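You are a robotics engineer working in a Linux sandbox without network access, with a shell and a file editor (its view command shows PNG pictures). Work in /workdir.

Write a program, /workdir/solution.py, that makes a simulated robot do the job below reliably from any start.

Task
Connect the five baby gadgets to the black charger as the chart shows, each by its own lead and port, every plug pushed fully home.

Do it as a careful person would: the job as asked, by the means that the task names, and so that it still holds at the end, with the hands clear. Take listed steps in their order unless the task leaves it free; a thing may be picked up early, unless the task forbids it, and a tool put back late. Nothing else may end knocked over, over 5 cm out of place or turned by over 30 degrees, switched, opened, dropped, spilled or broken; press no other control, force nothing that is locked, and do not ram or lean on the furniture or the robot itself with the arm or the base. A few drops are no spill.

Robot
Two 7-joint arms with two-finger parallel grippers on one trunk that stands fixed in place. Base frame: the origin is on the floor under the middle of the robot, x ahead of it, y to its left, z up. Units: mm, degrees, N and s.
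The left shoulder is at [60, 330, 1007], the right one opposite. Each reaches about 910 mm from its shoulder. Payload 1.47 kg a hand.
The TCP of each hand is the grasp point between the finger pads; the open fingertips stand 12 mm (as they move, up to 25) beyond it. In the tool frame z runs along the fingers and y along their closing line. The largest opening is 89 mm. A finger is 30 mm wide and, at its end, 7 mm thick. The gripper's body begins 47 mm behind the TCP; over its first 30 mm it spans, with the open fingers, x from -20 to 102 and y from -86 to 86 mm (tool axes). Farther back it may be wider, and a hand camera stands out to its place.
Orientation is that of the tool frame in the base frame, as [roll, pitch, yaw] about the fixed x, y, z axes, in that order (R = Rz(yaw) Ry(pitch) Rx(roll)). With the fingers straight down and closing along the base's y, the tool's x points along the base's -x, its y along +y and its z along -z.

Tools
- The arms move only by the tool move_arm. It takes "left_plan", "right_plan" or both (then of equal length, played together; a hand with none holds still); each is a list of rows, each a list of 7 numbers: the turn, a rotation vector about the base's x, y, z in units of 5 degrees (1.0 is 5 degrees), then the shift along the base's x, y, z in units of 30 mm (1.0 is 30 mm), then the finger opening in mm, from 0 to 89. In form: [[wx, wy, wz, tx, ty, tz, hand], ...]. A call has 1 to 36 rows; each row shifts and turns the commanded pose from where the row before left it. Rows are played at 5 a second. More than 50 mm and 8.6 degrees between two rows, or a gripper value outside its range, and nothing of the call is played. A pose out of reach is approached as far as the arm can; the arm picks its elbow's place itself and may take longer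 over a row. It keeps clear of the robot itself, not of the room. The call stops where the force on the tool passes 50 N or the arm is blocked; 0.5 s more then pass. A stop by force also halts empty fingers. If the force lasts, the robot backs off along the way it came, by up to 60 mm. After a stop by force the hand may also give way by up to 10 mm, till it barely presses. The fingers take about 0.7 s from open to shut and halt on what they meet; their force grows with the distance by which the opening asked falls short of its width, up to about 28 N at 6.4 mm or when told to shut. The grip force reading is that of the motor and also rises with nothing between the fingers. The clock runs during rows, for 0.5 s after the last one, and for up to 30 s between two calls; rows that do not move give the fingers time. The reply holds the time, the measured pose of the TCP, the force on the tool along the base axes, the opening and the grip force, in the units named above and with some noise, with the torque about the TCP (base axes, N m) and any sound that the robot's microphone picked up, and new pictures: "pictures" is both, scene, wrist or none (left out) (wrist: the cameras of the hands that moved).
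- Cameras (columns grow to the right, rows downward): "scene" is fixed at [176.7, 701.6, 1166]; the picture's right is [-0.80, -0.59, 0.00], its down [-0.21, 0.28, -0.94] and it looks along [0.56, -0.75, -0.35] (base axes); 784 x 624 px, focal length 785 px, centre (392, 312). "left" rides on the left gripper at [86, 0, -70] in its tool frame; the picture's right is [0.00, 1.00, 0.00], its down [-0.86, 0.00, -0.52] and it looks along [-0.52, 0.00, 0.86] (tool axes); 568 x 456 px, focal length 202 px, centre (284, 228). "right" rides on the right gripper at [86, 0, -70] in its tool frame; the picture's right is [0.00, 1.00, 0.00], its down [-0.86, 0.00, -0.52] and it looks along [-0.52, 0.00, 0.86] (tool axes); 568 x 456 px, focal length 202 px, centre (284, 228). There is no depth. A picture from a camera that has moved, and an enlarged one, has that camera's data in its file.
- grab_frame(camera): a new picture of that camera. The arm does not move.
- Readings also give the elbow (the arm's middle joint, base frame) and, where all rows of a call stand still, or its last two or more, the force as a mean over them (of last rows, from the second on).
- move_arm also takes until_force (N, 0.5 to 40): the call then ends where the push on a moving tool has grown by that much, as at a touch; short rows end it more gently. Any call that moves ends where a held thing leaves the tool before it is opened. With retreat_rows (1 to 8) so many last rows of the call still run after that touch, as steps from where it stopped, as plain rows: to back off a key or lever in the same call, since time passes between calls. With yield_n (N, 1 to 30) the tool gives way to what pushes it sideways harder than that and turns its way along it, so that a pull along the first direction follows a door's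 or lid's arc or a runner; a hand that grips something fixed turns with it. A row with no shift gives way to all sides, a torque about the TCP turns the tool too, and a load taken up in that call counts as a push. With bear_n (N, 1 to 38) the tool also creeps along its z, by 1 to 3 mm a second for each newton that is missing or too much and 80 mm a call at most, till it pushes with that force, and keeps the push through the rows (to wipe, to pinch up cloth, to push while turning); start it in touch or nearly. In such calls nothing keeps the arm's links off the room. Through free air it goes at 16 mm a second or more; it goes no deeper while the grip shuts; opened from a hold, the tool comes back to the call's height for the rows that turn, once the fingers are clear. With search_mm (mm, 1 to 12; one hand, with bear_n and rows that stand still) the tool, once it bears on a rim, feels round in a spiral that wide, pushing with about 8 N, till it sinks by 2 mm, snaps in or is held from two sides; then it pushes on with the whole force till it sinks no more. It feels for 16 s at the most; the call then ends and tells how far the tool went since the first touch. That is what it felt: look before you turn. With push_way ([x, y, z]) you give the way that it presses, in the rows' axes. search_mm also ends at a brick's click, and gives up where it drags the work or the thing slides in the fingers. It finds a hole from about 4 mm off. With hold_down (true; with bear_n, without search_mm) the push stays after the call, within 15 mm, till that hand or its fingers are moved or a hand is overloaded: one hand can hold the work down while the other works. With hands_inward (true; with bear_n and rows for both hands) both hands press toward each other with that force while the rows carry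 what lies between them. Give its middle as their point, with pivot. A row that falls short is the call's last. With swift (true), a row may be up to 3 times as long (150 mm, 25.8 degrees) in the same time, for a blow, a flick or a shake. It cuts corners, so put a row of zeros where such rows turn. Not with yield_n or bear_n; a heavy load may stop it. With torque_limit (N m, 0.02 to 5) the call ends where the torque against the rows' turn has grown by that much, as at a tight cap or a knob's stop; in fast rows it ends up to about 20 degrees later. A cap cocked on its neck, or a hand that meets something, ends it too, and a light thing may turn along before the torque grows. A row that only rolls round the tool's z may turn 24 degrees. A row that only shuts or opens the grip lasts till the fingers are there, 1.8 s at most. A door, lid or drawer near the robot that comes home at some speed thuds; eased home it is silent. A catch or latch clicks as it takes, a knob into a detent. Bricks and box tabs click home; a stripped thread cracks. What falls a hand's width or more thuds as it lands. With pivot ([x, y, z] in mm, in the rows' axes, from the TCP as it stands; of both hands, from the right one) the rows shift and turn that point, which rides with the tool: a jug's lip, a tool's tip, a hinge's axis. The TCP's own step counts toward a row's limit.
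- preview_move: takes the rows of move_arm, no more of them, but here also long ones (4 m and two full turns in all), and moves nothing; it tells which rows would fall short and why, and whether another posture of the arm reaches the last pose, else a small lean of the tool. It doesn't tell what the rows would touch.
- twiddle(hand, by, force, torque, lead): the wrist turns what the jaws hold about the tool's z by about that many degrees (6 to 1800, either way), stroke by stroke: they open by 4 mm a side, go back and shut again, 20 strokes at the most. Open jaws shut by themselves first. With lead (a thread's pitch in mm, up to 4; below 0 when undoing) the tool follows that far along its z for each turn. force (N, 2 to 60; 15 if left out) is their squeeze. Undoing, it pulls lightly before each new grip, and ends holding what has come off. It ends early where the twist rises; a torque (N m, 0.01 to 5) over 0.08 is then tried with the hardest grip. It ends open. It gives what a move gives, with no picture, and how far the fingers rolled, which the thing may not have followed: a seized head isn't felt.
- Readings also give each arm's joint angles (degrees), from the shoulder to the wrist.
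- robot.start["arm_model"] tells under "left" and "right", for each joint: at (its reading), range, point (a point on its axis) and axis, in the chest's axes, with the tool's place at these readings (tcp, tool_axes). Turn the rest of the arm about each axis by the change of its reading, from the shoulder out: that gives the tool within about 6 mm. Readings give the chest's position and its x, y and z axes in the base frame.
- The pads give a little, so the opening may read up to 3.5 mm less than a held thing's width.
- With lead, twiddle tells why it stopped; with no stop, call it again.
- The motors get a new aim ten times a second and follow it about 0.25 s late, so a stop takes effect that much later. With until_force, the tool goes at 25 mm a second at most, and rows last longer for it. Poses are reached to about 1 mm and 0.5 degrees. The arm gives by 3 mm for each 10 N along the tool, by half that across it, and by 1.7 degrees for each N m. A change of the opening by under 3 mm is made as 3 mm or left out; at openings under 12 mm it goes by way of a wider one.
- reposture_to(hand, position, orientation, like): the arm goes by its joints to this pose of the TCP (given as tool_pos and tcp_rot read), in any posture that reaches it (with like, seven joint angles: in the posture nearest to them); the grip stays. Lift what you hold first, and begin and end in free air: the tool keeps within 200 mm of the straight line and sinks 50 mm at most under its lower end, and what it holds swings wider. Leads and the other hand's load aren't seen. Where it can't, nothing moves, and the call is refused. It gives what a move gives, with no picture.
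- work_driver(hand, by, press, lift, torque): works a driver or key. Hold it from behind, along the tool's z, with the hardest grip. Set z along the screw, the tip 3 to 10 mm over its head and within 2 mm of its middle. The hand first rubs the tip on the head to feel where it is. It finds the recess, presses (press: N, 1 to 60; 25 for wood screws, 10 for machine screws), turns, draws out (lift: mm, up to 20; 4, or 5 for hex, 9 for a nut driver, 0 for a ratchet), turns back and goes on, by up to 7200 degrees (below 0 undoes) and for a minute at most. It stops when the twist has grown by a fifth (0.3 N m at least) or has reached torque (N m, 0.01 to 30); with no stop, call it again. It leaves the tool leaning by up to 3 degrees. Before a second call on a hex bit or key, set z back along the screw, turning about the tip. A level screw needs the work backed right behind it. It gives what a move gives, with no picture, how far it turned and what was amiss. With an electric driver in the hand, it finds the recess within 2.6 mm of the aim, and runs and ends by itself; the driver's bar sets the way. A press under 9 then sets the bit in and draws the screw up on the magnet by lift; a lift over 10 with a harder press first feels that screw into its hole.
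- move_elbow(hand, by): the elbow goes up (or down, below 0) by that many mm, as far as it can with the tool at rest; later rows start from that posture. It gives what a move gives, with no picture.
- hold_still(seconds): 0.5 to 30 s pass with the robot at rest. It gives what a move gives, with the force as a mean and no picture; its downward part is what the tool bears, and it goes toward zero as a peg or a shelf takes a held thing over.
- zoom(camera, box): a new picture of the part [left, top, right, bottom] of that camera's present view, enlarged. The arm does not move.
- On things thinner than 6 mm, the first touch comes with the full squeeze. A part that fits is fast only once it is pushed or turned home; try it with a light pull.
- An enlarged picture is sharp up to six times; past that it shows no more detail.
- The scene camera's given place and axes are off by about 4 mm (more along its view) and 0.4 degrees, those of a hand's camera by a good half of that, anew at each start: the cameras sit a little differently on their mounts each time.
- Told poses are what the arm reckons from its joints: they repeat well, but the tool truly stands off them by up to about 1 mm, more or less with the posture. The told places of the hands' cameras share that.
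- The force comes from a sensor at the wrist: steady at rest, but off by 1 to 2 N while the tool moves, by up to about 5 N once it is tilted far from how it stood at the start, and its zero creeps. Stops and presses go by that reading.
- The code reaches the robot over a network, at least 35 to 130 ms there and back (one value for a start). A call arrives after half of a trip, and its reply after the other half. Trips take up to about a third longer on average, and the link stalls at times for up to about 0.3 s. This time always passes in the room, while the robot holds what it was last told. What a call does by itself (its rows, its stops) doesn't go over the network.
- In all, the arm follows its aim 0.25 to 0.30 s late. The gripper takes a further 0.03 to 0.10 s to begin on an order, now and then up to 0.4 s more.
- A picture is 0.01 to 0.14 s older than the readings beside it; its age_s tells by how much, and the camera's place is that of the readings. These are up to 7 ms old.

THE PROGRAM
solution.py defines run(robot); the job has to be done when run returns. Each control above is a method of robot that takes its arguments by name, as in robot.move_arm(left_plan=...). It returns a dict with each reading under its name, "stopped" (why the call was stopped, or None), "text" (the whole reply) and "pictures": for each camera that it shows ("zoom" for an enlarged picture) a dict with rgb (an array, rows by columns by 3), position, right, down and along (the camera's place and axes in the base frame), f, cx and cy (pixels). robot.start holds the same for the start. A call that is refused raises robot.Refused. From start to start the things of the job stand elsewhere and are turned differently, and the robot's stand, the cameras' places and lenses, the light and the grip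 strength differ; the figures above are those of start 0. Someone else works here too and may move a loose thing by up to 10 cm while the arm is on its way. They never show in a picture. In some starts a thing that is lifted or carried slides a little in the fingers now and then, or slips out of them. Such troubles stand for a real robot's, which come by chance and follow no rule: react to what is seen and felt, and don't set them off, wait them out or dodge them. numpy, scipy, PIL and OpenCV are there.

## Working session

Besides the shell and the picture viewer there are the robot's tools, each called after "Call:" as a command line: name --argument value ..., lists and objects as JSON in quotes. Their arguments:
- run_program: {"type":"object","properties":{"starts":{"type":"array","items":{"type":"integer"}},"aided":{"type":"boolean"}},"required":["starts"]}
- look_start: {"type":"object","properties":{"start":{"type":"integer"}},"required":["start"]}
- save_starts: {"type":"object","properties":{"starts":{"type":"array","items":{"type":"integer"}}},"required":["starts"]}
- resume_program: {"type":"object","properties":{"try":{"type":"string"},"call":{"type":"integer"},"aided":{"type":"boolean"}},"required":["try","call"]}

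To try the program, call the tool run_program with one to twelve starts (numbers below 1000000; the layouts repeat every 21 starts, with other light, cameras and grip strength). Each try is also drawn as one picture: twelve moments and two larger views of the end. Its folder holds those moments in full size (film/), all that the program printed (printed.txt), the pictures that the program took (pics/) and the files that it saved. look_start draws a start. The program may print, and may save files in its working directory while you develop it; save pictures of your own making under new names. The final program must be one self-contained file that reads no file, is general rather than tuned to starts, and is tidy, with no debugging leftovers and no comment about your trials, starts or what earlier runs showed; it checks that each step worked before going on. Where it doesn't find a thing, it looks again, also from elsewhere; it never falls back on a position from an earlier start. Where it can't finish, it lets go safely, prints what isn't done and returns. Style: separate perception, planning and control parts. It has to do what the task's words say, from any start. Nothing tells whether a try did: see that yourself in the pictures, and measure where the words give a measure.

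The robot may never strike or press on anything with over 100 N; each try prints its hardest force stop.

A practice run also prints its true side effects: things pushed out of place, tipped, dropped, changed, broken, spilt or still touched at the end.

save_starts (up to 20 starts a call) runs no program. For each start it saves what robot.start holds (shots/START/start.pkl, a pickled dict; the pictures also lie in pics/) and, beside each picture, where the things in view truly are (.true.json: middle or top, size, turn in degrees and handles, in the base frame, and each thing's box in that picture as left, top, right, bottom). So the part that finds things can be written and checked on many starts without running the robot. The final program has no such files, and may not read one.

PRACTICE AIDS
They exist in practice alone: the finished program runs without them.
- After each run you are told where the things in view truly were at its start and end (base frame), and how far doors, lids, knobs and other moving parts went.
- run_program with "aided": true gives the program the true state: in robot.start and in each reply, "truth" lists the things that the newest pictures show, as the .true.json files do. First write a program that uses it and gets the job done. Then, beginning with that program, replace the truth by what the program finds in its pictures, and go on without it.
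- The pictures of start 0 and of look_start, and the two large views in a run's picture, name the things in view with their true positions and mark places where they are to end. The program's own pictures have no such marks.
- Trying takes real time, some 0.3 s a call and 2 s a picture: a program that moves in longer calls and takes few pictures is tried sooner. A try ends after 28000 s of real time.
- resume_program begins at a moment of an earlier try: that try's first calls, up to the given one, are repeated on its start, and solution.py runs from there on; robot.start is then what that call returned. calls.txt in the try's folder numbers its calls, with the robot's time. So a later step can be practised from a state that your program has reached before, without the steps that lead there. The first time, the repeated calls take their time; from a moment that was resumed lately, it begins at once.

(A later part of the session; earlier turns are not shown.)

Call:
run_program --starts '[1011,1013,1020,1021,1022,1023,1024,1025,1026,1027,1028,1029]'

```text
start 1011: the program ran to its end; ended at 706 s after 537 calls; force stops 0; side effects: none; picture: runs/039_start1011/film.png
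truly, at the start (base frame, mm): yellow lead middle [624.0, 213.0, 743.0]; large yellow plug middle [643.0, 66.0, 746.0], turned -173.0 degrees; small yellow plug middle [606.0, 358.0, 746.0], turned 7.0 degrees; blue lead middle [608.0, 75.0, 743.0]; large blue plug middle [594.0, -137.0, 746.0], turned 176.0 degrees; small blue plug middle [634.0, 286.0, 746.0], turned -11.0 degrees; green lead middle [572.0, -2.0, 743.0]; large green plug middle [558.0, 210.0, 746.0], turned 4.0 degrees; small green plug middle [585.0, -212.0, 746.0], turned -176.0 degrees; red lead middle [620.0, -159.0, 743.0]; large red plug middle [635.0, -13.0, 746.0], turned -6.0 degrees; small red plug middle [605.0, -306.0, 746.0], turned 174.0 degrees; purple lead middle [531.0, -196.0, 743.0]; large purple plug middle [532.0, 26.0, 746.0], turned 0.0 degrees; small purple plug middle [529.0, -417.0, 746.0], turned 180.0 degrees
truly, at the end (base frame, mm): yellow lead middle [596.0, 160.0, 767.0]; large yellow plug middle [674.0, 107.0, 777.0], turned -89.0 degrees; small yellow plug middle [673.0, 206.0, 777.0], turned -90.0 degrees; blue lead middle [581.0, 193.0, 757.0]; large blue plug middle [674.0, 70.0, 778.0], turned -90.0 degrees; small blue plug middle [675.0, 315.0, 777.0], turned -90.0 degrees; green lead middle [588.0, -105.0, 757.0]; large green plug middle [674.0, 31.0, 777.0], turned -90.0 degrees; small green plug middle [673.0, -243.0, 777.0], turned -91.0 degrees; red lead middle [601.0, -75.0, 765.0]; large red plug middle [674.0, -7.0, 777.0], turned -90.0 degrees; small red plug middle [675.0, -142.0, 777.0], turned -90.0 degrees; purple lead middle [589.0, -197.0, 762.0]; large purple plug middle [674.0, -45.0, 777.0], turned -90.0 degrees; small purple plug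 middle [673.0, -352.0, 777.0], turned -91.0 degrees; stroller fan middle [727.0, -243.0, 820.0], turned -90.0 degrees
All ten plugs are home.

start 1013: the program ran to its end; ended at 1004 s after 714 calls; force stops 0; side effects: none; picture: runs/039_start1013/film.png
truly, at the start (base frame, mm): yellow lead middle [600.0, 171.0, 743.0]; large yellow plug middle [645.0, 31.0, 746.0], turned -167.0 degrees; small yellow plug middle [553.0, 310.0, 746.0], turned 16.0 degrees; blue lead middle [597.0, 150.0, 745.0]; large blue plug middle [577.0, -61.0, 746.0], turned 175.0 degrees; small blue plug middle [615.0, 362.0, 746.0], turned -2.0 degrees; green lead middle [588.0, 53.0, 746.0]; large green plug middle [597.0, 265.0, 749.0], turned 62.0 degrees; small green plug middle [579.0, -158.0, 747.0], turned 89.0 degrees; red lead middle [601.0, -158.0, 743.0]; large red plug middle [639.0, -17.0, 746.0], turned -23.0 degrees; small red plug middle [581.0, -304.0, 746.0], turned 173.0 degrees; purple lead middle [519.0, -93.0, 743.0]; large purple plug middle [528.0, 129.0, 746.0], turned -2.0 degrees; small purple plug middle [509.0, -314.0, 746.0], turned 178.0 degrees; sound machine middle [709.0, 262.0, 781.0], turned -90.0 degrees
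truly, at the end (base frame, mm): yellow lead middle [596.0, 211.0, 767.0]; large yellow plug middle [674.0, 157.0, 777.0], turned -90.0 degrees; small yellow plug middle [673.0, 262.0, 777.0], turned -90.0 degrees; blue lead middle [583.0, 246.0, 758.0]; large blue plug middle [674.0, 119.0, 777.0], turned -90.0 degrees; small blue plug middle [675.0, 373.0, 777.0], turned -90.0 degrees; green lead middle [589.0, -57.0, 761.0]; large green plug middle [674.0, 81.0, 778.0], turned -90.0 degrees; small green plug middle [673.0, -193.0, 777.0], turned -90.0 degrees; red lead middle [600.0, -22.0, 763.0]; large red plug middle [674.0, 43.0, 777.0], turned -90.0 degrees; small red plug middle [675.0, -83.0, 777.0], turned -90.0 degrees; purple lead middle [590.0, -148.0, 759.0]; large purple plug middle [674.0, 5.0, 777.0], turned -90.0 degrees; small purple plug middle [673.0, -302.0, 777.0], turned -91.0 degrees; stroller fan middle [727.0, -193.0, 820.0], turned -90.0 degrees
green lead: there is no place to take hold
green lead: there is no place to take hold
green lead: there is no place to take hold
green lead: there is no place to take hold
green lead: there is no place to take hold
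yellow lead: the fingers are not closed on it alone
All ten plugs are home.

start 1020: the program ran to its end; ended at 739 s after 583 calls; force stops 0; side effects: none; picture: runs/039_start1020/film.png
truly, at the start (base frame, mm): yellow lead middle [640.0, 154.0, 743.0]; large yellow plug middle [625.0, 7.0, 746.0], turned 174.0 degrees; small yellow plug middle [655.0, 299.0, 746.0], turned -6.0 degrees; blue lead middle [591.0, 57.0, 743.0]; large blue plug middle [607.0, -155.0, 746.0], turned -176.0 degrees; small blue plug middle [575.0, 269.0, 746.0], turned 4.0 degrees; green lead middle [581.0, -57.0, 743.0]; large green plug middle [564.0, 154.0, 746.0], turned 5.0 degrees; small green plug middle [596.0, -268.0, 746.0], turned -177.0 degrees; red lead middle [622.0, -230.0, 743.0]; large red plug middle [641.0, -83.0, 746.0], turned -9.0 degrees; small red plug middle [596.0, -375.0, 746.0], turned 167.0 degrees; purple lead middle [541.0, -131.0, 743.0]; large purple plug middle [525.0, 91.0, 746.0], turned 4.0 degrees; small purple plug middle [556.0, -352.0, 746.0], turned -176.0 degrees; stroller fan middle [709.0, -244.0, 820.0], turned -90.0 degrees
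truly, at the end (base frame, mm): yellow lead middle [596.0, 159.0, 768.0]; large yellow plug middle [674.0, 108.0, 777.0], turned -90.0 degrees; small yellow plug middle [673.0, 202.0, 778.0], turned -91.0 degrees; blue lead middle [581.0, 192.0, 757.0]; large blue plug middle [674.0, 70.0, 777.0], turned -90.0 degrees; small blue plug middle [675.0, 315.0, 777.0], turned -90.0 degrees; green lead middle [588.0, -106.0, 760.0]; large green plug middle [674.0, 32.0, 777.0], turned -90.0 degrees; small green plug middle [673.0, -243.0, 777.0], turned -90.0 degrees; red lead middle [600.0, -71.0, 763.0]; large red plug middle [674.0, -6.0, 777.0], turned -90.0 degrees; small red plug middle [675.0, -134.0, 777.0], turned -90.0 degrees; purple lead middle [590.0, -198.0, 759.0]; large purple plug middle [674.0, -44.0, 777.0], turned -90.0 degrees; small purple plug middle [673.0, -352.0, 777.0], turned -90.0 degrees; night light middle [727.0, 315.0, 809.0], turned -90.0 degrees
yellow lead: it slipped out of the fingers
All ten plugs are home.

start 1021: the program ran to its end; ended at 751 s after 561 calls; force stops 0; side effects: none; picture: runs/039_start1021/film.png
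truly, at the start (base frame, mm): yellow lead middle [578.0, 171.0, 743.0]; large yellow plug middle [605.0, 26.0, 749.0], turned -168.0 degrees; small yellow plug middle [556.0, 315.0, 746.0], turned 5.0 degrees; blue lead middle [605.0, 16.0, 743.0]; large blue plug middle [600.0, -196.0, 746.0], turned 179.0 degrees; small blue plug middle [611.0, 229.0, 746.0], turned -1.0 degrees; green lead middle [576.0, -73.0, 744.0]; large green plug middle [619.0, 134.0, 747.0], turned -19.0 degrees; small green plug middle [557.0, -283.0, 746.0], turned 176.0 degrees; red lead middle [619.0, -225.0, 743.0]; large red plug middle [637.0, -78.0, 746.0], turned -7.0 degrees; small red plug middle [602.0, -372.0, 746.0], turned 173.0 degrees; purple lead middle [515.0, -133.0, 743.0]; large purple plug middle [516.0, 89.0, 746.0], turned 0.0 degrees; small purple plug middle [514.0, -355.0, 746.0], turned 180.0 degrees; sound machine middle [726.0, 202.0, 781.0], turned -90.0 degrees
truly, at the end (base frame, mm): yellow lead middle [595.0, 161.0, 768.0]; large yellow plug middle [674.0, 112.0, 777.0], turned -89.0 degrees; small yellow plug middle [673.0, 202.0, 778.0], turned -90.0 degrees; blue lead middle [582.0, 199.0, 758.0]; large blue plug middle [674.0, 74.0, 777.0], turned -90.0 degrees; small blue plug middle [675.0, 323.0, 778.0], turned -90.0 degrees; green lead middle [590.0, -104.0, 757.0]; large green plug middle [674.0, 36.0, 777.0], turned -89.0 degrees; small green plug middle [673.0, -243.0, 777.0], turned -90.0 degrees; red lead middle [600.0, -72.0, 765.0]; large red plug middle [674.0, -2.0, 777.0], turned -89.0 degrees; small red plug middle [675.0, -138.0, 777.0], turned -90.0 degrees; purple lead middle [590.0, -194.0, 763.0]; large purple plug middle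 [674.0, -40.0, 778.0], turned -90.0 degrees; small purple plug middle [673.0, -350.0, 777.0], turned -90.0 degrees; stroller fan middle [727.0, -243.0, 820.0], turned -90.0 degrees
All ten plugs are home.

start 1022: the program ran to its end; ended at 680 s after 502 calls; force stops 0; side effects: none; picture: runs/039_start1022/film.png
truly, at the start (base frame, mm): yellow lead middle [617.0, 323.0, 743.0]; large yellow plug middle [630.0, 176.0, 746.0], turned -175.0 degrees; small yellow plug middle [603.0, 469.0, 746.0], turned 5.0 degrees; blue lead middle [571.0, 141.0, 743.0]; large blue plug middle [589.0, -71.0, 748.0], turned -176.0 degrees; small blue plug middle [556.0, 353.0, 746.0], turned 4.0 degrees; green lead middle [562.0, 55.0, 743.0]; large green plug middle [533.0, 266.0, 746.0], turned 8.0 degrees; small green plug middle [589.0, -154.0, 746.0], turned -172.0 degrees; red lead middle [639.0, -132.0, 743.0]; large red plug middle [625.0, 14.0, 746.0], turned 6.0 degrees; small red plug middle [654.0, -279.0, 746.0], turned -174.0 degrees; purple lead middle [512.0, -49.0, 743.0]; large purple plug middle [517.0, 174.0, 746.0], turned -1.0 degrees; small purple plug middle [508.0, -270.0, 746.0], turned 179.0 degrees; stroller fan middle [688.0, -142.0, 820.0], turned -88.0 degrees
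truly, at the end (base frame, mm): yellow lead middle [595.0, 258.0, 768.0]; large yellow plug middle [674.0, 208.0, 777.0], turned -90.0 degrees; small yellow plug middle [673.0, 298.0, 777.0], turned -90.0 degrees; blue lead middle [578.0, 287.0, 757.0]; large blue plug middle [674.0, 170.0, 777.0], turned -90.0 degrees; small blue plug middle [675.0, 405.0, 777.0], turned -90.0 degrees; green lead middle [589.0, -5.0, 757.0]; large green plug middle [674.0, 132.0, 777.0], turned -90.0 degrees; small green plug middle [673.0, -142.0, 778.0], turned -90.0 degrees; red lead middle [600.0, 29.0, 764.0]; large red plug middle [674.0, 94.0, 777.0], turned -91.0 degrees; small red plug middle [675.0, -32.0, 777.0], turned -90.0 degrees; purple lead middle [591.0, -99.0, 762.0]; large purple plug middle [674.0, 56.0, 778.0], turned -90.0 degrees; small purple plug middle [673.0, -255.0, 777.0], turned -90.0 degrees; stroller fan middle [727.0, -142.0, 820.0], turned -90.0 degrees
All ten plugs are home.

start 1023: the program ran to its end; ended at 889 s after 621 calls; force stops 0; side effects: none; picture: runs/039_start1023/film.png
truly, at the start (base frame, mm): yellow lead middle [627.0, 283.0, 743.0]; large yellow plug middle [632.0, 135.0, 746.0], turned -178.0 degrees; small yellow plug middle [622.0, 429.0, 746.0], turned 2.0 degrees; blue lead middle [599.0, 170.0, 743.0]; large blue plug middle [603.0, -42.0, 746.0], turned 178.0 degrees; small blue plug middle [587.0, 383.0, 746.0], turned 3.0 degrees; green lead middle [537.0, 94.0, 743.0]; large green plug middle [515.0, 305.0, 746.0], turned 6.0 degrees; small green plug middle [559.0, -116.0, 746.0], turned -174.0 degrees; red lead middle [620.0, -82.0, 743.0]; large red plug middle [622.0, 66.0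, 746.0], turned 1.0 degrees; small red plug middle [609.0, -229.0, 746.0], turned 176.0 degrees; purple lead middle [532.0, -25.0, 743.0]; large purple plug middle [509.0, 196.0, 746.0], turned 6.0 degrees; small purple plug middle [554.0, -245.0, 746.0], turned -174.0 degrees; stroller fan middle [702.0, -142.0, 820.0], turned -84.0 degrees
truly, at the end (base frame, mm): yellow lead middle [596.0, 257.0, 768.0]; large yellow plug middle [674.0, 204.0, 777.0], turned -89.0 degrees; small yellow plug middle [673.0, 305.0, 777.0], turned -91.0 degrees; blue lead middle [582.0, 290.0, 757.0]; large blue plug middle [674.0, 166.0, 777.0], turned -90.0 degrees; small blue plug middle [675.0, 415.0, 777.0], turned -90.0 degrees; green lead middle [586.0, -7.0, 760.0]; large green plug middle [674.0, 128.0, 778.0], turned -90.0 degrees; small green plug middle [673.0, -142.0, 777.0], turned -90.0 degrees; red lead middle [600.0, 25.0, 763.0]; large red plug middle [674.0, 90.0, 777.0], turned -90.0 degrees; small red plug middle [675.0, -36.0, 777.0], turned -90.0 degrees; purple lead middle [590.0, -100.0, 760.0]; large purple plug middle [674.0, 52.0, 777.0], turned -90.0 degrees; small purple plug middle [673.0, -255.0, 777.0], turned -91.0 degrees; stroller fan middle [727.0, -142.0, 820.0], turned -90.0 degrees
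All ten plugs are home.

start 1024: the program ran to its end; ended at 1327 s after 951 calls; force stops 1, the hardest at 50 N; side effects: none; picture: runs/039_start1024/film.png
truly, at the start (base frame, mm): yellow lead middle [630.0, 201.0, 743.0]; large yellow plug middle [625.0, 53.0, 746.0], turned 178.0 degrees; small yellow plug middle [635.0, 347.0, 746.0], turned -2.0 degrees; blue lead middle [577.0, 80.0, 743.0]; large blue plug middle [576.0, -132.0, 746.0], turned 176.0 degrees; small blue plug middle [564.0, 292.0, 746.0], turned 3.0 degrees; green lead middle [596.0, 9.0, 744.0]; large green plug middle [539.0, 211.0, 746.0], turned 27.0 degrees; small green plug middle [598.0, -199.0, 746.0], turned 172.0 degrees; red lead middle [633.0, -242.0, 743.0]; large red plug middle [628.0, -95.0, 746.0], turned 2.0 degrees; small red plug middle [637.0, -390.0, 746.0], turned -178.0 degrees; purple lead middle [522.0, -187.0, 743.0]; large purple plug middle [519.0, 36.0, 746.0], turned 1.0 degrees; small purple plug middle [525.0, -408.0, 746.0], turned -179.0 degrees; sound machine middle [711.0, 204.0, 781.0], turned -90.0 degrees
truly, at the end (base frame, mm): yellow lead middle [599.0, 217.0, 769.0]; large yellow plug middle [591.0, 159.0, 777.0], turned -94.0 degrees; small yellow plug middle [664.0, 188.0, 777.0], turned -76.0 degrees; blue lead middle [569.0, 270.0, 756.0]; large blue plug middle [587.0, 121.0, 777.0], turned -93.0 degrees; small blue plug middle [674.0, 306.0, 777.0], turned -90.0 degrees; green lead middle [545.0, 287.0, 745.0]; large green plug middle [559.0, 498.0, 746.0], turned 1.0 degrees; small green plug middle [549.0, 77.0, 746.0], turned -173.0 degrees; red lead middle [538.0, -65.0, 757.0]; large red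 plug middle [577.0, 44.0, 777.0], turned -90.0 degrees; small red plug middle [581.0, -202.0, 746.0], turned -150.0 degrees; purple lead middle [556.0, -207.0, 743.0]; large purple plug middle [528.0, 10.0, 746.0], turned 21.0 degrees; small purple plug middle [524.0, -423.0, 746.0], turned 161.0 degrees; sound machine middle [716.0, 202.0, 781.0], turned -74.0 degrees
red lead: its lead caught on something
not all sockets were found again
red lead: there is no place to take hold
red lead: its lead caught on something
not all sockets were found again
red lead: its lead caught on something
not all sockets were found again
yellow lead: the fingers came down on something
yellow lead: it is no longer where it was
yellow lead: there is no room for the fingers
blue lead: its lead caught on something
not all sockets were found again
the left hand did not get where it should
green lead: its lead caught on something
not all sockets were found again
green lead: the fingers came down on something
yellow lead: it is no longer where it was
yellow lead: it is no longer where it was
yellow lead: it is no longer where it was
red lead: its lead caught on something
not all sockets were found again
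yellow lead: its lead caught on something

start 1025: the program ran to its end; ended at 699 s after 552 calls; force stops 0; side effects: none; picture: runs/039_start1025/film.png
truly, at the start (base frame, mm): yellow lead middle [613.0, 259.0, 743.0]; large yellow plug middle [628.0, 113.0, 746.0], turned -174.0 degrees; small yellow plug middle [599.0, 405.0, 746.0], turned 6.0 degrees; blue lead middle [577.0, 102.0, 743.0]; large blue plug middle [585.0, -110.0, 746.0], turned -178.0 degrees; small blue plug middle [570.0, 315.0, 746.0], turned 2.0 degrees; green lead middle [559.0, 2.0, 743.0]; large green plug middle [546.0, 213.0, 746.0], turned 2.0 degrees; small green plug middle [590.0, -207.0, 746.0], turned -167.0 degrees; red lead middle [622.0, -179.0, 743.0]; large red plug middle [628.0, -32.0, 746.0], turned -2.0 degrees; small red plug middle [616.0, -327.0, 746.0], turned 178.0 degrees; purple lead middle [551.0, -118.0, 743.0]; large purple plug middle [526.0, 103.0, 746.0], turned 7.0 degrees; small purple plug middle [579.0, -337.0, 746.0], turned -174.0 degrees; night light middle [701.0, 374.0, 809.0], turned -87.0 degrees
truly, at the end (base frame, mm): yellow lead middle [596.0, 214.0, 765.0]; large yellow plug middle [674.0, 163.0, 777.0], turned -89.0 degrees; small yellow plug middle [673.0, 257.0, 777.0], turned -90.0 degrees; blue lead middle [582.0, 250.0, 757.0]; large blue plug middle [674.0, 125.0, 777.0], turned -90.0 degrees; small blue plug middle [675.0, 374.0, 777.0], turned -90.0 degrees; green lead middle [592.0, -55.0, 757.0]; large green plug middle [674.0, 87.0, 777.0], turned -90.0 degrees; small green plug middle [673.0, -197.0, 777.0], turned -90.0 degrees; red lead middle [607.0, -34.0, 768.0]; large red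 plug middle [674.0, 50.0, 777.0], turned -91.0 degrees; small red plug middle [675.0, -84.0, 777.0], turned -90.0 degrees; purple lead middle [595.0, -147.0, 762.0]; large purple plug middle [674.0, 11.0, 777.0], turned -90.0 degrees; small purple plug middle [673.0, -310.0, 778.0], turned -90.0 degrees; stroller fan middle [727.0, -197.0, 820.0], turned -90.0 degrees
yellow lead: its plug is not to be seen
yellow lead: the fingers are not closed on it alone
yellow lead: the fingers are not closed on it alone
yellow lead: the fingers are not closed on it alone
green lead: the fingers came down on something
All ten plugs are home.

start 1026: the program ran to its end; ended at 695 s after 545 calls; force stops 0; side effects: none; picture: runs/039_start1026/film.png
truly, at the start (base frame, mm): yellow lead middle [648.0, 229.0, 743.0]; large yellow plug middle [646.0, 81.0, 746.0], turned 179.0 degrees; small yellow plug middle [650.0, 375.0, 746.0], turned -1.0 degrees; blue lead middle [607.0, 45.0, 744.0]; large blue plug middle [574.0, -164.0, 746.0], turned 171.0 degrees; small blue plug middle [606.0, 255.0, 746.0], turned 11.0 degrees; green lead middle [596.0, -48.0, 743.0]; large green plug middle [576.0, 162.0, 746.0], turned -2.0 degrees; small green plug middle [598.0, -257.0, 746.0], turned 172.0 degrees; red lead middle [601.0, -213.0, 743.0]; large red plug middle [636.0, -70.0, 746.0], turned -13.0 degrees; small red plug middle [566.0, -357.0, 746.0], turned 166.0 degrees; purple lead middle [515.0, -133.0, 743.0]; large purple plug middle [512.0, 89.0, 746.0], turned 1.0 degrees; small purple plug middle [518.0, -355.0, 746.0], turned -179.0 degrees; sound machine middle [726.0, 202.0, 781.0], turned -90.0 degrees
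truly, at the end (base frame, mm): yellow lead middle [596.0, 158.0, 767.0]; large yellow plug middle [674.0, 107.0, 777.0], turned -89.0 degrees; small yellow plug middle [673.0, 202.0, 777.0], turned -90.0 degrees; blue lead middle [581.0, 192.0, 758.0]; large blue plug middle [674.0, 69.0, 777.0], turned -90.0 degrees; small blue plug middle [675.0, 313.0, 778.0], turned -90.0 degrees; green lead middle [587.0, -103.0, 757.0]; large green plug middle [674.0, 31.0, 777.0], turned -90.0 degrees; small green plug middle [673.0, -238.0, 777.0], turned -90.0 degrees; red lead middle [599.0, -70.0, 764.0]; large red plug middle [674.0, -7.0, 777.0], turned -91.0 degrees; small red plug middle [675.0, -129.0, 777.0], turned -90.0 degrees; purple lead middle [595.0, -206.0, 764.0]; large purple plug middle [674.0, -45.0, 778.0], turned -90.0 degrees; small purple plug middle [673.0, -368.0, 777.0], turned -91.0 degrees; stroller fan middle [727.0, -238.0, 820.0], turned -90.0 degrees
All ten plugs are home.

start 1027: the program ran to its end; ended at 681 s after 513 calls; force stops 0; side effects: none; picture: runs/039_start1027/film.png
truly, at the start (base frame, mm): yellow lead middle [594.0, 155.0, 743.0]; large yellow plug middle [641.0, 15.0, 746.0], turned -162.0 degrees; small yellow plug middle [548.0, 294.0, 746.0], turned 18.0 degrees; blue lead middle [603.0, -10.0, 743.0]; large blue plug middle [601.0, -222.0, 746.0], turned 179.0 degrees; small blue plug middle [606.0, 202.0, 746.0], turned -3.0 degrees; green lead middle [562.0, -3.0, 743.0]; large green plug middle [560.0, 209.0, 746.0], turned 1.0 degrees; small green plug middle [565.0, -215.0, 746.0], turned -179.0 degrees; red lead middle [623.0, -217.0, 743.0]; large red plug middle [649.0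, -72.0, 746.0], turned -10.0 degrees; small red plug middle [591.0, -362.0, 746.0], turned 166.0 degrees; purple lead middle [518.0, -137.0, 743.0]; large purple plug middle [528.0, 85.0, 746.0], turned -3.0 degrees; small purple plug middle [507.0, -358.0, 746.0], turned 177.0 degrees; sound machine middle [726.0, 202.0, 781.0], turned -90.0 degrees
truly, at the end (base frame, mm): yellow lead middle [596.0, 158.0, 768.0]; large yellow plug middle [674.0, 108.0, 777.0], turned -89.0 degrees; small yellow plug middle [673.0, 202.0, 777.0], turned -90.0 degrees; blue lead middle [581.0, 194.0, 757.0]; large blue plug middle [674.0, 70.0, 777.0], turned -91.0 degrees; small blue plug middle [675.0, 318.0, 777.0], turned -90.0 degrees; green lead middle [589.0, -105.0, 757.0]; large green plug middle [674.0, 32.0, 777.0], turned -90.0 degrees; small green plug middle [673.0, -242.0, 778.0], turned -90.0 degrees; red lead middle [600.0, -71.0, 765.0]; large red plug middle [674.0, -6.0, 777.0], turned -90.0 degrees; small red plug middle [675.0, -133.0, 778.0], turned -90.0 degrees; purple lead middle [590.0, -198.0, 762.0]; large purple plug middle [674.0, -44.0, 777.0], turned -90.0 degrees; small purple plug middle [673.0, -353.0, 777.0], turned -90.0 degrees; stroller fan middle [727.0, -242.0, 820.0], turned -90.0 degrees
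red lead: there is no room for the fingers
All ten plugs are home.

start 1028: the program ran to its end; ended at 674 s after 525 calls; force stops 0; side effects: none; picture: runs/039_start1028/film.png
truly, at the start (base frame, mm): yellow lead middle [627.0, 159.0, 743.0]; large yellow plug middle [622.0, 12.0, 746.0], turned 178.0 degrees; small yellow plug middle [633.0, 305.0, 746.0], turned -2.0 degrees; blue lead middle [604.0, 1.0, 743.0]; large blue plug middle [596.0, -211.0, 746.0], turned 178.0 degrees; small blue plug middle [614.0, 214.0, 746.0], turned -2.0 degrees; green lead middle [564.0, -83.0, 743.0]; large green plug middle [566.0, 129.0, 746.0], turned -1.0 degrees; small green plug middle [562.0, -294.0, 746.0], turned 179.0 degrees; red lead middle [630.0, -224.0, 743.0]; large red plug middle [625.0, -76.0, 746.0], turned 2.0 degrees; small red plug middle [635.0, -372.0, 746.0], turned -178.0 degrees; purple lead middle [528.0, -143.0, 743.0]; large purple plug middle [508.0, 79.0, 746.0], turned 5.0 degrees; small purple plug middle [547.0, -363.0, 746.0], turned -175.0 degrees; stroller fan middle [710.0, -235.0, 820.0], turned -92.0 degrees
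truly, at the end (base frame, mm): yellow lead middle [596.0, 159.0, 768.0]; large yellow plug middle [674.0, 108.0, 777.0], turned -90.0 degrees; small yellow plug middle [673.0, 202.0, 778.0], turned -90.0 degrees; blue lead middle [581.0, 192.0, 758.0]; large blue plug middle [674.0, 70.0, 777.0], turned -90.0 degrees; small blue plug middle [675.0, 314.0, 778.0], turned -90.0 degrees; green lead middle [586.0, -102.0, 757.0]; large green plug middle [674.0, 31.0, 777.0], turned -89.0 degrees; small green plug middle [673.0, -235.0, 777.0], turned -90.0 degrees; red lead middle [599.0, -71.0, 764.0]; large red plug middle [674.0, -6.0, 777.0], turned -90.0 degrees; small red plug middle [675.0, -132.0, 777.0], turned -90.0 degrees; purple lead middle [594.0, -205.0, 764.0]; large purple plug middle [674.0, -44.0, 778.0], turned -90.0 degrees; small purple plug middle [673.0, -366.0, 777.0], turned -91.0 degrees; stroller fan middle [727.0, -236.0, 820.0], turned -90.0 degrees
All ten plugs are home.

start 1029: the program ran to its end; ended at 637 s after 489 calls; force stops 0; side effects: none; picture: runs/039_start1029/film.png
truly, at the start (base frame, mm): yellow lead middle [674.0, 219.0, 743.0]; large yellow plug middle [679.0, 71.0, 746.0], turned -178.0 degrees; small yellow plug middle [669.0, 365.0, 746.0], turned 2.0 degrees; blue lead middle [623.0, 118.0, 743.0]; large blue plug middle [644.0, -93.0, 746.0], turned -173.0 degrees; small blue plug middle [596.0, 329.0, 746.0], turned 11.0 degrees; green lead middle [573.0, -4.0, 744.0]; large green plug middle [575.0, 207.0, 746.0], turned 7.0 degrees; small green plug middle [550.0, -214.0, 746.0], turned 174.0 degrees; red lead middle [655.0, -162.0, 743.0]; large red plug middle [679.0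, -17.0, 746.0], turned -9.0 degrees; small red plug middle [631.0, -308.0, 746.0], turned 171.0 degrees; purple lead middle [562.0, -75.0, 743.0]; large purple plug middle [559.0, 148.0, 746.0], turned 1.0 degrees; small purple plug middle [566.0, -296.0, 746.0], turned 180.0 degrees
truly, at the end (base frame, mm): yellow lead middle [645.0, 206.0, 767.0]; large yellow plug middle [724.0, 157.0, 777.0], turned -90.0 degrees; small yellow plug middle [723.0, 249.0, 777.0], turned -91.0 degrees; blue lead middle [629.0, 238.0, 757.0]; large blue plug middle [724.0, 119.0, 777.0], turned -90.0 degrees; small blue plug middle [725.0, 357.0, 777.0], turned -90.0 degrees; green lead middle [639.0, -56.0, 757.0]; large green plug middle [724.0, 81.0, 777.0], turned -90.0 degrees; small green plug middle [723.0, -193.0, 777.0], turned -90.0 degrees; red lead middle [650.0, -22.0, 764.0]; large red plug middle [724.0, 43.0, 777.0], turned -90.0 degrees; small red plug middle [725.0, -84.0, 777.0], turned -90.0 degrees; purple lead middle [640.0, -149.0, 762.0]; large purple plug middle [724.0, 5.0, 777.0], turned -90.0 degrees; small purple plug middle [723.0, -305.0, 777.0], turned -91.0 degrees; stroller fan middle [777.0, -193.0, 820.0], turned -90.0 degrees
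All ten plugs are home.
```

```bash
cd /workdir; python ev.py 039 2>&1 | tail -30; grep -v "dump\|fits\|  adv\|  aim\|@ before\|touch\|reposture" runs/039_start1024/log.txt | cut -c1-230 | sed -n 1,130p
```

```text
039_start1011 705s | 58:Hb | 97:Sr ok | 138:Lr ok | 179:Db | 201:Sg ok | 238:Lg ok | 279:Db | 302:Ly ok | 343:Sy ok | 380:Sp ok | 419:Lp ok | 459:Sb ok | 498:Lb ok PRINT All ten plugs are home.
039_start1013 1004s | 58:Hb | 96:Hg there is no place to take hold | 107:Hg there is no place to take hold | 118:Hg there is no place to take hold | 129:Hg there is no place to take hold | 140:Hg there is no place to take hold | 152:Dg | 172:Hg | 210:Hb | 249:Dy the fingers are not closed on  | 265:Sy ok | 304:Ly ok | 344:Lb ok | 383:Sb ok | 425:Lr f ok | 474:Sr ok | 513:Sp ok | 550:Lp ok | 596:Sgm | 608:Sgm ROLL | 638:Sg ok | 675:Lg ok PRINT All ten plugs are home.
039_start1020 739s | 58:Hg | 100:Ly ok | 137:Sy c! SLIP | 161:Sy ok | 198:Sb ok | 237:Lb f f f ok | 301:Lr LAY | 327:Lr ok | 366:Sr LAY | 391:Sr ok | 429:Sp ok | 468:Lp ok | 508:Lg ok | 546:Sg ok PRINT All ten plugs are home.
039_start1021 751s | 58:Hg | 96:Hy | 134:Hb | 173:Ly ok | 211:Sy ok | 251:Lb ok | 290:Sb ok | 331:Lr ok | 370:Sr ok | 410:Lg ok | 451:Sg ok | 487:Sp ok | 523:Lp ok PRINT All ten plugs are home.
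039_start1022 679s | 70:Hg | 109:Ly ok | 147:Sy ok | 185:Sb ok | 227:Lb ok | 267:Lr ok | 309:Sr ok | 349:Lg ok | 388:Sg ok | 426:Sp ok | 464:Lp ok PRINT All ten plugs are home.
039_start1023 888s | 68:Hg | 106:Hr | 145:Sy ok | 185:Ly ok | 224:Sb ok | 264:Lb ok | 305:Lr ok | 344:Hp | 383:Sr ok | 424:Lp ok | 463:Sp ok | 506:Sgm | 518:Sgm LAY | 544:Sg ok | 582:Lg ok PRINT All ten plugs are home.
039_start1024 566s | 101:Hg | 142:Ly ok | 183:Sy ok | 222:Sb ok | 261:Lb ok | 303:Lr PRINT socket missed LAY c! c! CAUGHT PRINT not all sockets were fou TB
039_start1025 699s | 59:Ly f ok its plug is not to be seen | 111:Dy the fingers are not closed on  | 127:Dy the fingers are not closed on  | 143:Dy the fingers are not closed on  | 159:Sy ok | 198:Sb ok | 236:Hg ONTOP | 251:Lb ok | 291:Lr ok | 333:Sr ok | 374:Sg ok | 412:Dg | 434:Lg ok | 476:Lp ok | 515:Sp ok PRINT All ten plugs are home.
039_start1026 695s | 58:Hb | 96:Hg | 136:Lr ok | 176:Sr ok | 217:Sg ok | 254:Lg ok | 295:Ly ok | 335:Sy ok | 373:Lb ok | 413:Sb ok | 453:Sp ok | 490:Lp f f ok PRINT All ten plugs are home.
039_start1027 681s | 58:Hg | 97:Sb ok | 137:Lb ok | 179:Ly ok | 217:Sy ok there is no room for the finge | 259:Dr | 282:Lr ok | 321:Sr ok | 363:Lg ok | 401:Sg ok | 438:Sp ok | 475:Lp ok PRINT All ten plugs are home.
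039_start1028 673s | 58:Hb | 96:Hg | 135:Ly ok | 174:Sy ok | 212:Lr ok | 251:Sr ok | 290:Lg ok | 330:Sg ok | 368:Lb ok | 407:Sb ok | 447:Sp ok | 486:Lp ok PRINT All ten plugs are home.
039_start1029 637s | 58:Hg | 97:Sy ok | 135:Ly ok | 175:Sb ok | 215:Lb ok | 255:Lr ok | 296:Sr ok | 336:Lg ok | 376:Sg ok | 413:Sp ok | 451:Lp ok PRINT All ten plugs are home.
[4 5s]   fingers 1 0.87
[4 5s] correction left [-0.2  1.4  4.  -0.  -0.   0. ]
[5 5s]   fingers 75 0.81
[5 5s] correction right [ 1.6  0.8  1.9 -0.1 -0.   0.1]
[7 5s] table 741.43
[16 13s] sockets ('r', [680.8, 309.8, 776.8]) ('f', [673.4, 201.9, 776.5]) ('p', [661.7, 99.2, 777.8]) ('p', [664.6, 61.5, 777.9]) ('p', [667.4, 23.9, 778.2]) ('p', [668.9, -13.7, 779.5]) ('p', [672.6, -51.6, 778.5]) ('r', [670.3,
[19 25s]   seat [667.4  23.9 778.2] [664.7  22.6 789.4  -0.1  24.9   0.1] [-2.1  1.4  0.5]
[22 34s]   seat [673.4 201.9 776.5] [665.3 202.1 790.1  -0.2  24.6   0.3] [-2.8  0.9  1. ]
[25 41s]   seat [680.8 309.8 776.8] [665.4 309.5 789.9  -0.1  24.7  -0.1] [-2.2  0.9  0.4]
[30 54s]   seat [ 670.3 -132.9  776.8] [ 664.8 -133.2  790.4    0.    24.8    0. ] [-2.8  0.1  1.2]
[33 66s]   seat [ 648.5 -235.1  776.7] [ 664.7 -235.3  790.8    0.    24.9    0. ] [-3.   0.   0.9]
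[36 77s]   seat [ 660.  -358.1  776.9] [ 664.9 -358.9  790.3    0.1   24.8   -0.1] [-2.7  0.2  0.5]
[48 88s] sockets ('r', [690.6, 313.0, 776.4]) ('f', [689.3, 202.1, 777.2]) ('p', [685.9, 102.1, 778.4]) ('p', [685.7, 64.4, 778.4]) ('p', [685.5, 26.7, 778.6]) ('p', [685.2, -11.0, 778.7]) ('p', [684.9, -48.9, 778.3]) ('r', [684.8
[51 98s]   seat [685.5  26.7 778.6] [664.9  26.  789.    0.   24.8   0. ] [-1.6 -0.3 -0.5]
[57 111s]   seat [ 684.8 -133.2  778.5] [ 664.9 -133.8  789.     0.    24.9    0. ] [-2.9 -0.1  0.4]
[69 123s] sockets ('r', [690.4, 313.1, 776.8]) ('f', [689.7, 202.2, 777.1]) ('p', [689.3, 101.9, 777.2]) ('p', [686.5, 64.5, 778.5]) ('p', [686.3, 26.7, 778.5]) ('p', [684.2, -11.2, 780.4]) ('p', [685.2, -48.9, 778.7]) ('r', [685.
[72 132s]   seat [686.3  26.7 778.5] [665.   25.9 789.2  -0.1  24.9   0.3] [-2.4  0.5  0.1]
[78 144s]   seat [ 685.1 -133.2  778.9] [ 664.7 -131.7  788.9    0.    24.7   -0.2] [-2.6  1.7  0.3]
[79 145s]   short right [ 618.1 -133.2  834.3    0.    25.     0. ] [ 0.4 -3.2 -0.7 -0.1  0.3  0.1] None [-0.2  0.4  0. ] [ -22.6   30.9   44.8  116.3  -64.8   29.7 -111.7]
[90 154s] sockets ('r', [689.2, 312.7, 778.0]) ('f', [689.4, 202.0, 777.3]) ('p', [689.6, 101.8, 776.5]) ('p', [686.0, 64.6, 778.6]) ('p', [685.7, 26.9, 778.9]) ('p', [683.2, -11.1, 781.1]) ('p', [685.3, -48.9, 778.3]) ('r', [685.
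[96 160s] likeness [1 0 3 2 4] [50. 93. 96. 94. 95.]
[96 160s] == checkpoint
[101 165s] survey ly[625, 52, -91]20 sy[636, 346, 89]17 lb[574, -131, -93]17 sb[565, 291, 93]14 lg[540, 208, 115]18 sg[596, -200, -99]14 lr[626, -97, 90]19 sr[635, -389, -88]15 lp[518, 31, 91]18 sp[523, -409, -90]14
[101 165s] order [4.3] y:l0.3/s0.5 b:l3.1/s2.1 r:l1.4/s1.0 g:l2.9/s0.8 p:l0.0/s0.0 g>b
[101 165s]   options Lg2.16 Dr4.51
[101 165s] pick Hoist green both [ 539.6  208.3  596.2 -200. ] [505.7 426.  557.1   7. ] 7 9.99
[111 188s]   took 18.1
[119 198s]   took 14.1
[135 231s] == checkpoint
[140 234s] survey ly[625, 53, -91]19 sy[635, 345, 87]16 lb[573, -131, -95]18 sb[565, 291, 92]14 lg[504, 427, 97]18 sg[555, 6, -86]14 lr[625, -97, 90]19 sr[635, -389, -86]15 lp[517, 33, 90]19 sp[522, -409, -89]15
[140 234s] order [1.1] y:l0.1/s0.3 b:l1.1/s0.2 r:l0.2/s0.8 p:l0.0/s0.4 g:l2.4/s0.6
[140 234s]   options Lb1.41
[142 241s] pick large yellow plug right 0.0  tilt 7.0
[153 260s]   held 18.5 was [  5.    0.  -23.9   0.   -8.1  -3.1] is [  5.1   0.  -23.8   0.   -7.8  -4.5] 0.99
[159 272s]   held 18.5 was [  5.1   0.  -23.8   0.   -7.8  -4.5] is [  5.1   0.  -23.6  -0.   -7.5  -4.3] 0.96
[159 272s]   socket 1 [-0.   2.3 -1.9] 0.92
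[174 286s]   push True  67.5/21/-4,3* e67.5/0/0,0 18.5
[177 290s] == checkpoint
[182 293s] survey sy[611, 319, 62]16 lb[574, -131, -94]18 sb[565, 290, 94]14 lg[504, 427, 97]18 sg[555, 6, -86]14 lr[626, -97, 90]19 sr[635, -389, -86]15 lp[517, 32, 89]19 sp[522, -409, -90]14
[182 293s] order [1.1] y:s0.0 b:l1.1/s0.2 r:l0.2/s0.8 p:l0.0/s0.4 g:l2.4/s0.6 y>b
[182 293s]   options
[183 293s] pick small yellow plug left 0.0  tilt 12.0
[194 317s]   held 14.1 was [  6.8  -0.  -24.2   0.  -13.5   0. ] is [  6.8  -0.  -24.1  -0.  -13.5   0.1] 0.99
[200 329s]   held 14.1 was [  6.8  -0.  -24.1  -0.  -13.5   0. ] is [  6.7  -0.  -24.   -0.  -12.3   0. ] 0.97
[200 329s]   socket 1 [-0.   0.3 -0.2] 0.88
[213 342s]   push True  64.0/19/1,3* e64.1/1/-1,-1 14.1
[216 346s] == checkpoint
[221 347s] survey lb[574, -131, -94]18 sb[565, 290, 93]14 lg[505, 427, 98]18 sg[556, 6, -85]14 lr[626, -97, 91]19 sr[635, -389, -87]15 lp[518, 32, 88]19 sp[523, -409, -91]14
[221 347s] order [1.1] b:l1.1/s0.2 r:l0.2/s0.8 p:l0.0/s0.5 g:l2.4/s0.6 y>b
[221 347s]   options Lp1.35
[222 347s] pick small blue plug left 0.0  tilt 12.0
[232 364s]   held 14.1 was [  6.2  -0.  -23.7  -0.  -13.3  -0. ] is [  6.    0.  -23.8  -0.  -13.1   0.1] 0.95
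[238 375s]   held 14.1 was [  6.    0.  -23.8  -0.  -13.1   0. ] is [  5.7   0.  -23.7  -0.  -11.8   0. ] 0.98
[238 375s]   socket 1 [-0.   0.2 -0.6] 0.91
[251 388s]   push True  65.0/13/0,3* e65.2/1/-0,0 14.1
[254 392s] == checkpoint
[259 394s] survey lb[572, -35, -80]18 lg[505, 427, 97]18 sg[556, 6, -85]14 lr[626, -97, 91]19 sr[635, -389, -87]15 lp[518, 31, 91]18 sp[523, -409, -90]14
[259 394s] order [0.9] b:l0.1 r:l0.2/s0.8 p:l0.0/s0.5 g:l2.4/s0.6 y>b
[259 394s]   options
[261 400s] pick large blue plug right 0.0  tilt 7.0
[271 413s]   held 18.1 was [  5.4   0.  -22.    0.   -8.6   0. ] is [  5.1  -0.  -22.2   0.   -8.3  -0.1] 0.99
[277 426s]   held 18.1 was [  5.1  -0.  -22.2   0.   -8.3  -0. ] is [  5.2   0.  -22.1   0.   -8.1  -0. ] 0.99
[277 426s]   socket 1 [-0.  -0.7 -2.1] 0.99
[293 441s]   push True  67.4/14/-2,1* 67.4/19/-4,3* e67.4/1/0,-0 18.1
[296 445s] == checkpoint
[301 448s] survey lg[504, 430, 97]18 sg[554, 9, -84]14 lr[626, -96, 90]19 sr[635, -389, -87]15 lp[518, 31, 90]18 sp[523, -409, -89]15
[301 448s] order [0.8] r:l0.2/s0.8 p:l0.1/s0.5 g:l2.5/s0.5
[301 448s]   options Lg1.04 Lp1.11
[303 454s] pick large red plug left 0.0  tilt 7.0
[313 469s]   held 18.9 was [  6.4  -0.  -25.   -0.   -7.8   7.8] is [  6.6  -0.  -24.9  -0.   -8.    9.3] 0.98
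[319 481s]   held 18.9 was [  6.6  -0.  -24.9  -0.   -8.    9.3] is [  6.6  -0.  -24.8   0.   -7.8   8.5] 0.93
[319 481s]   socket 1 [ 0.  -1.6 -0.7] 0.92
[340 502s]   push False  e65.0/3/-0,0 18.9
[342 504s]   stuck False e65.0/3/-0,0 e64.4/-2/-2,-2 e64.3/1/-0,-0
[346 507s]   held 18.9 was [  6.6  -0.  -24.8   0.   -7.8   8.5] is [  6.5   0.  -25.2   0.   -8.8   8.2] 0.99
[346 507s]   socket 21 [-0.  10.2 -1.7] 0.52
[346 507s] PRINT socket missed
[346 507s]   lay down [565.3 -96.4 746.3  90.5   0.    0. ]
[348 514s]   carry stopped [583.1 -55.8 823.   46.1   8.1  -7.7] [ 0.5  1.1 -5.9] 18.5 stopped in row 9 (left hand): the force on the tool changed by as much as was asked; the commanded pose now lies on the row's line, as far alon
[349 515s]   carry stopped [581.9 -61.3 823.5  52.3   8.7  -8. ] [ 1.   0.6 -4.9] 18.5 stopped in row 3 (left hand): the force on the tool changed by as much as was asked; the commanded pose now lies on the row's line, as far alon
[350 518s] PRINT red lead: its lead caught on something
[355 524s] == checkpoint
[356 527s]   short right [ 573.1 -373.4  930.3    0.    12.     0. ] [-0.6 -3.1 -0.1 -0.   0.1 -0.1] None [-0.2  0.7  0. ] [ -77.9   10.2   74.4  123.3  -13.3   42.4 -175.8]
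[364 531s] sockets ('r', [685.0, -133.4, 778.5]) ('f', [686.7, -234.5, 776.5]) ('f', [687.4, -359.6, 776.0])
[373 539s] sockets ('r', [686.6, -133.0, 776.4]) ('f', [687.1, -234.7, 776.4]) ('f', [687.2, -359.6, 776.1])
[382 548s] sockets ('r', [685.4, -133.8, 777.8]) ('f', [686.6, -234.6, 776.5]) ('f', [686.8, -359.8, 776.6])
[391 554s] sockets ('r', [687.1, -132.6, 776.3]) ('f', [687.9, -234.5, 776.0]) ('f', [687.4, -359.5, 776.3])
[391 554s] PRINT not all sockets were found again
[391 554s] == checkpoint
[400 566s]   not seen at home large yellow plug [[539.3  62.  776.5]
 [657.1 174.  776.5]] [142.   74.5]
[400 566s]   not seen at home small yellow plug [[539.4  62.3 777.3]] [195.2]
[400 566s]   not seen at home large blue plug [[557.5  29.7 778.6]
 [659.6 290.5 778.6]] [119.7 226.2]
[400 566s]   not seen at home small blue plug [[659.8 290.7 778. ]] [27.]
[400 566s] survey sy[536, 49, 45]23 lg[505, 420, 96]18 lr[596, -59, 176]22 sr[566, -283, -66]14 lp[489, 27, 114]18 sp[522, -409, -89]15
[401 569s]   short left [629.1 174.  789.3   0.   25.    0. ] [-0.6  0.5  2.6 -0.2  0.2  0. ] None [-1.1  2.3  3.5] [  23.3   27.6   -9.   121.9  -21.2    7.  -143.6]
[402 573s]   seat [671.1 174.  776.5] [648.4 173.6 790.    0.2  25.    0.5] [-1.7 -0.3  0.6]
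[405 578s] == checkpoint
[410 580s]   not seen at home large yellow plug [[539.4  62.1 776.5]
 [659.5 178.5 776.5]] [176.3  16.8]
[410 580s]   not seen at home large blue plug [[557.2  29.5 778.6]
 [660.4 290.7 778.6]] [157.2 154.4]
[410 580s]   not seen at home small blue plug [[557.1  29.2 778. ]
 [660.6 290.9 778. ]] [307.3  26.3]
[410 580s] survey sy[536, 49, 41]23 lb[556, 12, 35]23 lg[505, 420, 95]18 lr[596, -60, -3]23 sr[566, -283, -67]14 lp[489, 27, 114]18 sp[523, -410, -91]15
[412 586s]   seat [673.5 178.5 776.5] [647.9 177.8 789.1  -0.   24.9  -0.1] [-0.9 -0.5  0.5]
[415 591s] == checkpoint
[420 593s]   not seen at home small blue plug [[557.7  29.3 778. ]
 [660.7 290.8 778. ]] [306.9  26.4]
[420 593s] survey sy[669, 180, 24]17 lb[556, 12, 41]23 lg[505, 421, 95]18 lr[596, -59, 176]22 sr[566, -283, -67]14 lp[490, 27, 114]18 sp[523, -410, -90]15
[422 601s]   seat [674.7 290.8 778. ] [665.2 290.9 789.9   0.   24.4   0. ] [-3.3  0.3  0.9]
[425 605s] == checkpoint
[430 607s] survey sy[669, 181, 25]16 lb[557, 13, 34]23 lg[505, 421, 95]18 lr[596, -60, 27]26 sr[566, -283, -67]14 lp[491, 28, 106]21 sp[523, -410, -89]15
[430 607s]   hidden small green plug [552.3 -16.4]
[430 607s] order [5.2] y:s1.8 b:l1.1 r:l0.8/s1.4 p:l0.7/s0.4 g:l3.3/s1.0 y>b b>g y>g r>p
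[430 607s]   options Lr4.65
[430 607s] pick Hoist red both [ 596.4  -60.2  565.7 -283.1] [ 607.3   53.1  607.3 -202. ] 0 30.0
[430 607s] PRINT red lead: there is no place to take hold
[430 607s] == checkpoint
[435 611s]   not seen at home small blue plug [[556.6  28.7 778. ]] [287.7]
[435 611s] survey sy[670, 175, 31]18 lb[556, 7, -106]23 lg[505, 421, 95]18 sr[566, -283, -67]14 lp[490, 27, 107]20 sp[522, -409, -91]14
[435 611s]   hidden small green plug [553.3 -17.4]
[435 611s]   hidden large red plug [552.3 -30.4]
[435 611s] order [8.1] y:s1.8 b:l1.6 r:l2.5/s3.7 p:l0.7/s0.4 g:l4.0/s1.8 y>b b>g y>g r>p
[435 611s]   options Lr7.54 Dr7.37
[436 611s] pick Drag red right [ 522.3 -143.4] [ 90 -40] [ 522.7 -149.   765.  -275.4    0.     0. ]
[444 632s]   took 3.7
[447 638s]   carry stopped [ 590.5 -177.3  784.1 -276.8   -0.    -0.1] [-0.2  1.7 -0.1] 3.7 stopped in row 5 (right hand): the force on the tool changed by as much as was asked; the commanded pose now lies on the row's line, as fa
[448 639s]   carry stopped [ 596.6 -180.2  783.4 -276.9   -0.    -0.1] [-0.5  1.3 -0.1] 3.7 stopped in row 2 (right hand): the force on the tool changed by as much as was asked; the commanded pose now lies on the row's line, as fa
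```

```bash
cd /workdir; grep -n "" runs/039_start1024/log.txt | awk -F'[][ ]' '$2>=303 && $2<=350' | cut -c1-260; echo; grep -h "stuck" runs/03[0-9]*/log.txt runs/02[0-9]*/log.txt | cut -c1-150
```

```text
132:[303 454s] pick large red plug left 0.0  tilt 7.0
133:[305 459s]   fits 0.84 l0 [627.8, -95.6, 745.7, 90.5, -0.3, -3.2] 0.57 s0 [627.4, -97.0, 747.8, 101.1, -0.3, 3.0]
134:[307 461s]   fits 0.84 l0 [627.5, -95.5, 745.4, 91.1, -0.7, -0.1] 0.49 s0 [627.3, -96.8, 746.9, 101.7, -1.4, 3.5]
135:[307 461s]     dump 28 lying
136:[310 466s]   touch True 0.24 0.33 [ 0.3 -0.5  0. ] Grasp(pose=array([ 624.3, -103.9,  769.1,   91.1,    7. ,   -8. ]), opening=np.float64(23.835038605760392), cost=np.float64(5.4), over_cord=np.False_)
137:[313 469s]   held 18.9 was [  6.4  -0.  -25.   -0.   -7.8   7.8] is [  6.6  -0.  -24.9  -0.   -8.    9.3] 0.98
138:[313 469s]     dump 29 held
139:[319 481s]   held 18.9 was [  6.6  -0.  -24.9  -0.   -8.    9.3] is [  6.6  -0.  -24.8   0.   -7.8   8.5] 0.93
140:[319 481s]     dump 30 held
141:[319 481s]   socket 1 [ 0.  -1.6 -0.7] 0.92
142:[321 484s]   aim 50.33 [-0.2 -0.5  0.1 -0.1  0.2 -0. ]
143:[321 484s]   @ before push
144:[327 489s]   adv 1.5 47.6/0/0,-0 49.9/0/0,-0 52.0/0/0,0 54.5/0/0,-0 56.5/-0/0,-0 56.7/2/-0,-1
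145:[329 491s]   adv 12 57.4/4/-1,-2 58.9/8/2,1
146:[339 500s]   adv 32.0 59.4/11/3,1 60.7/14/4,2 61.8/17/4,3 62.0/19/4,3 63.9/18/2,2 64.3/23/4,3 64.3/26/4,4 64.5/28/4,3 64.8/31/3,2 64.8/35/5,5
147:[340 502s]   push False  e65.0/3/-0,0 18.9
148:[342 504s]   stuck False e65.0/3/-0,0 e64.4/-2/-2,-2 e64.3/1/-0,-0
149:[343 504s]     dump 31 missed
150:[346 507s]   held 18.9 was [  6.6  -0.  -24.8   0.   -7.8   8.5] is [  6.5   0.  -25.2   0.   -8.8   8.2] 0.99
151:[346 507s]     dump 32 held
152:[346 507s]   socket 21 [-0.  10.2 -1.7] 0.52
153:[346 507s] PRINT socket missed
154:[346 507s]   lay down [565.3 -96.4 746.3  90.5   0.    0. ]
155:[348 514s]   carry stopped [583.1 -55.8 823.   46.1   8.1  -7.7] [ 0.5  1.1 -5.9] 18.5 stopped in row 9 (left hand): the force on the tool changed by as much as was asked; the commanded pose now lies on the row's line, as far along as the tool got
156:[349 515s]   carry stopped [581.9 -61.3 823.5  52.3   8.7  -8. ] [ 1.   0.6 -4.9] 18.5 stopped in row 3 (left hand): the force on the tool changed by as much as was asked; the commanded pose now lies on the row's line, as far along as the tool got
157:[350 518s] PRINT red lead: its lead caught on something

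[342 504s]   stuck False e65.0/3/-0,0 e64.4/-2/-2,-2 e64.3/1/-0,-0
```

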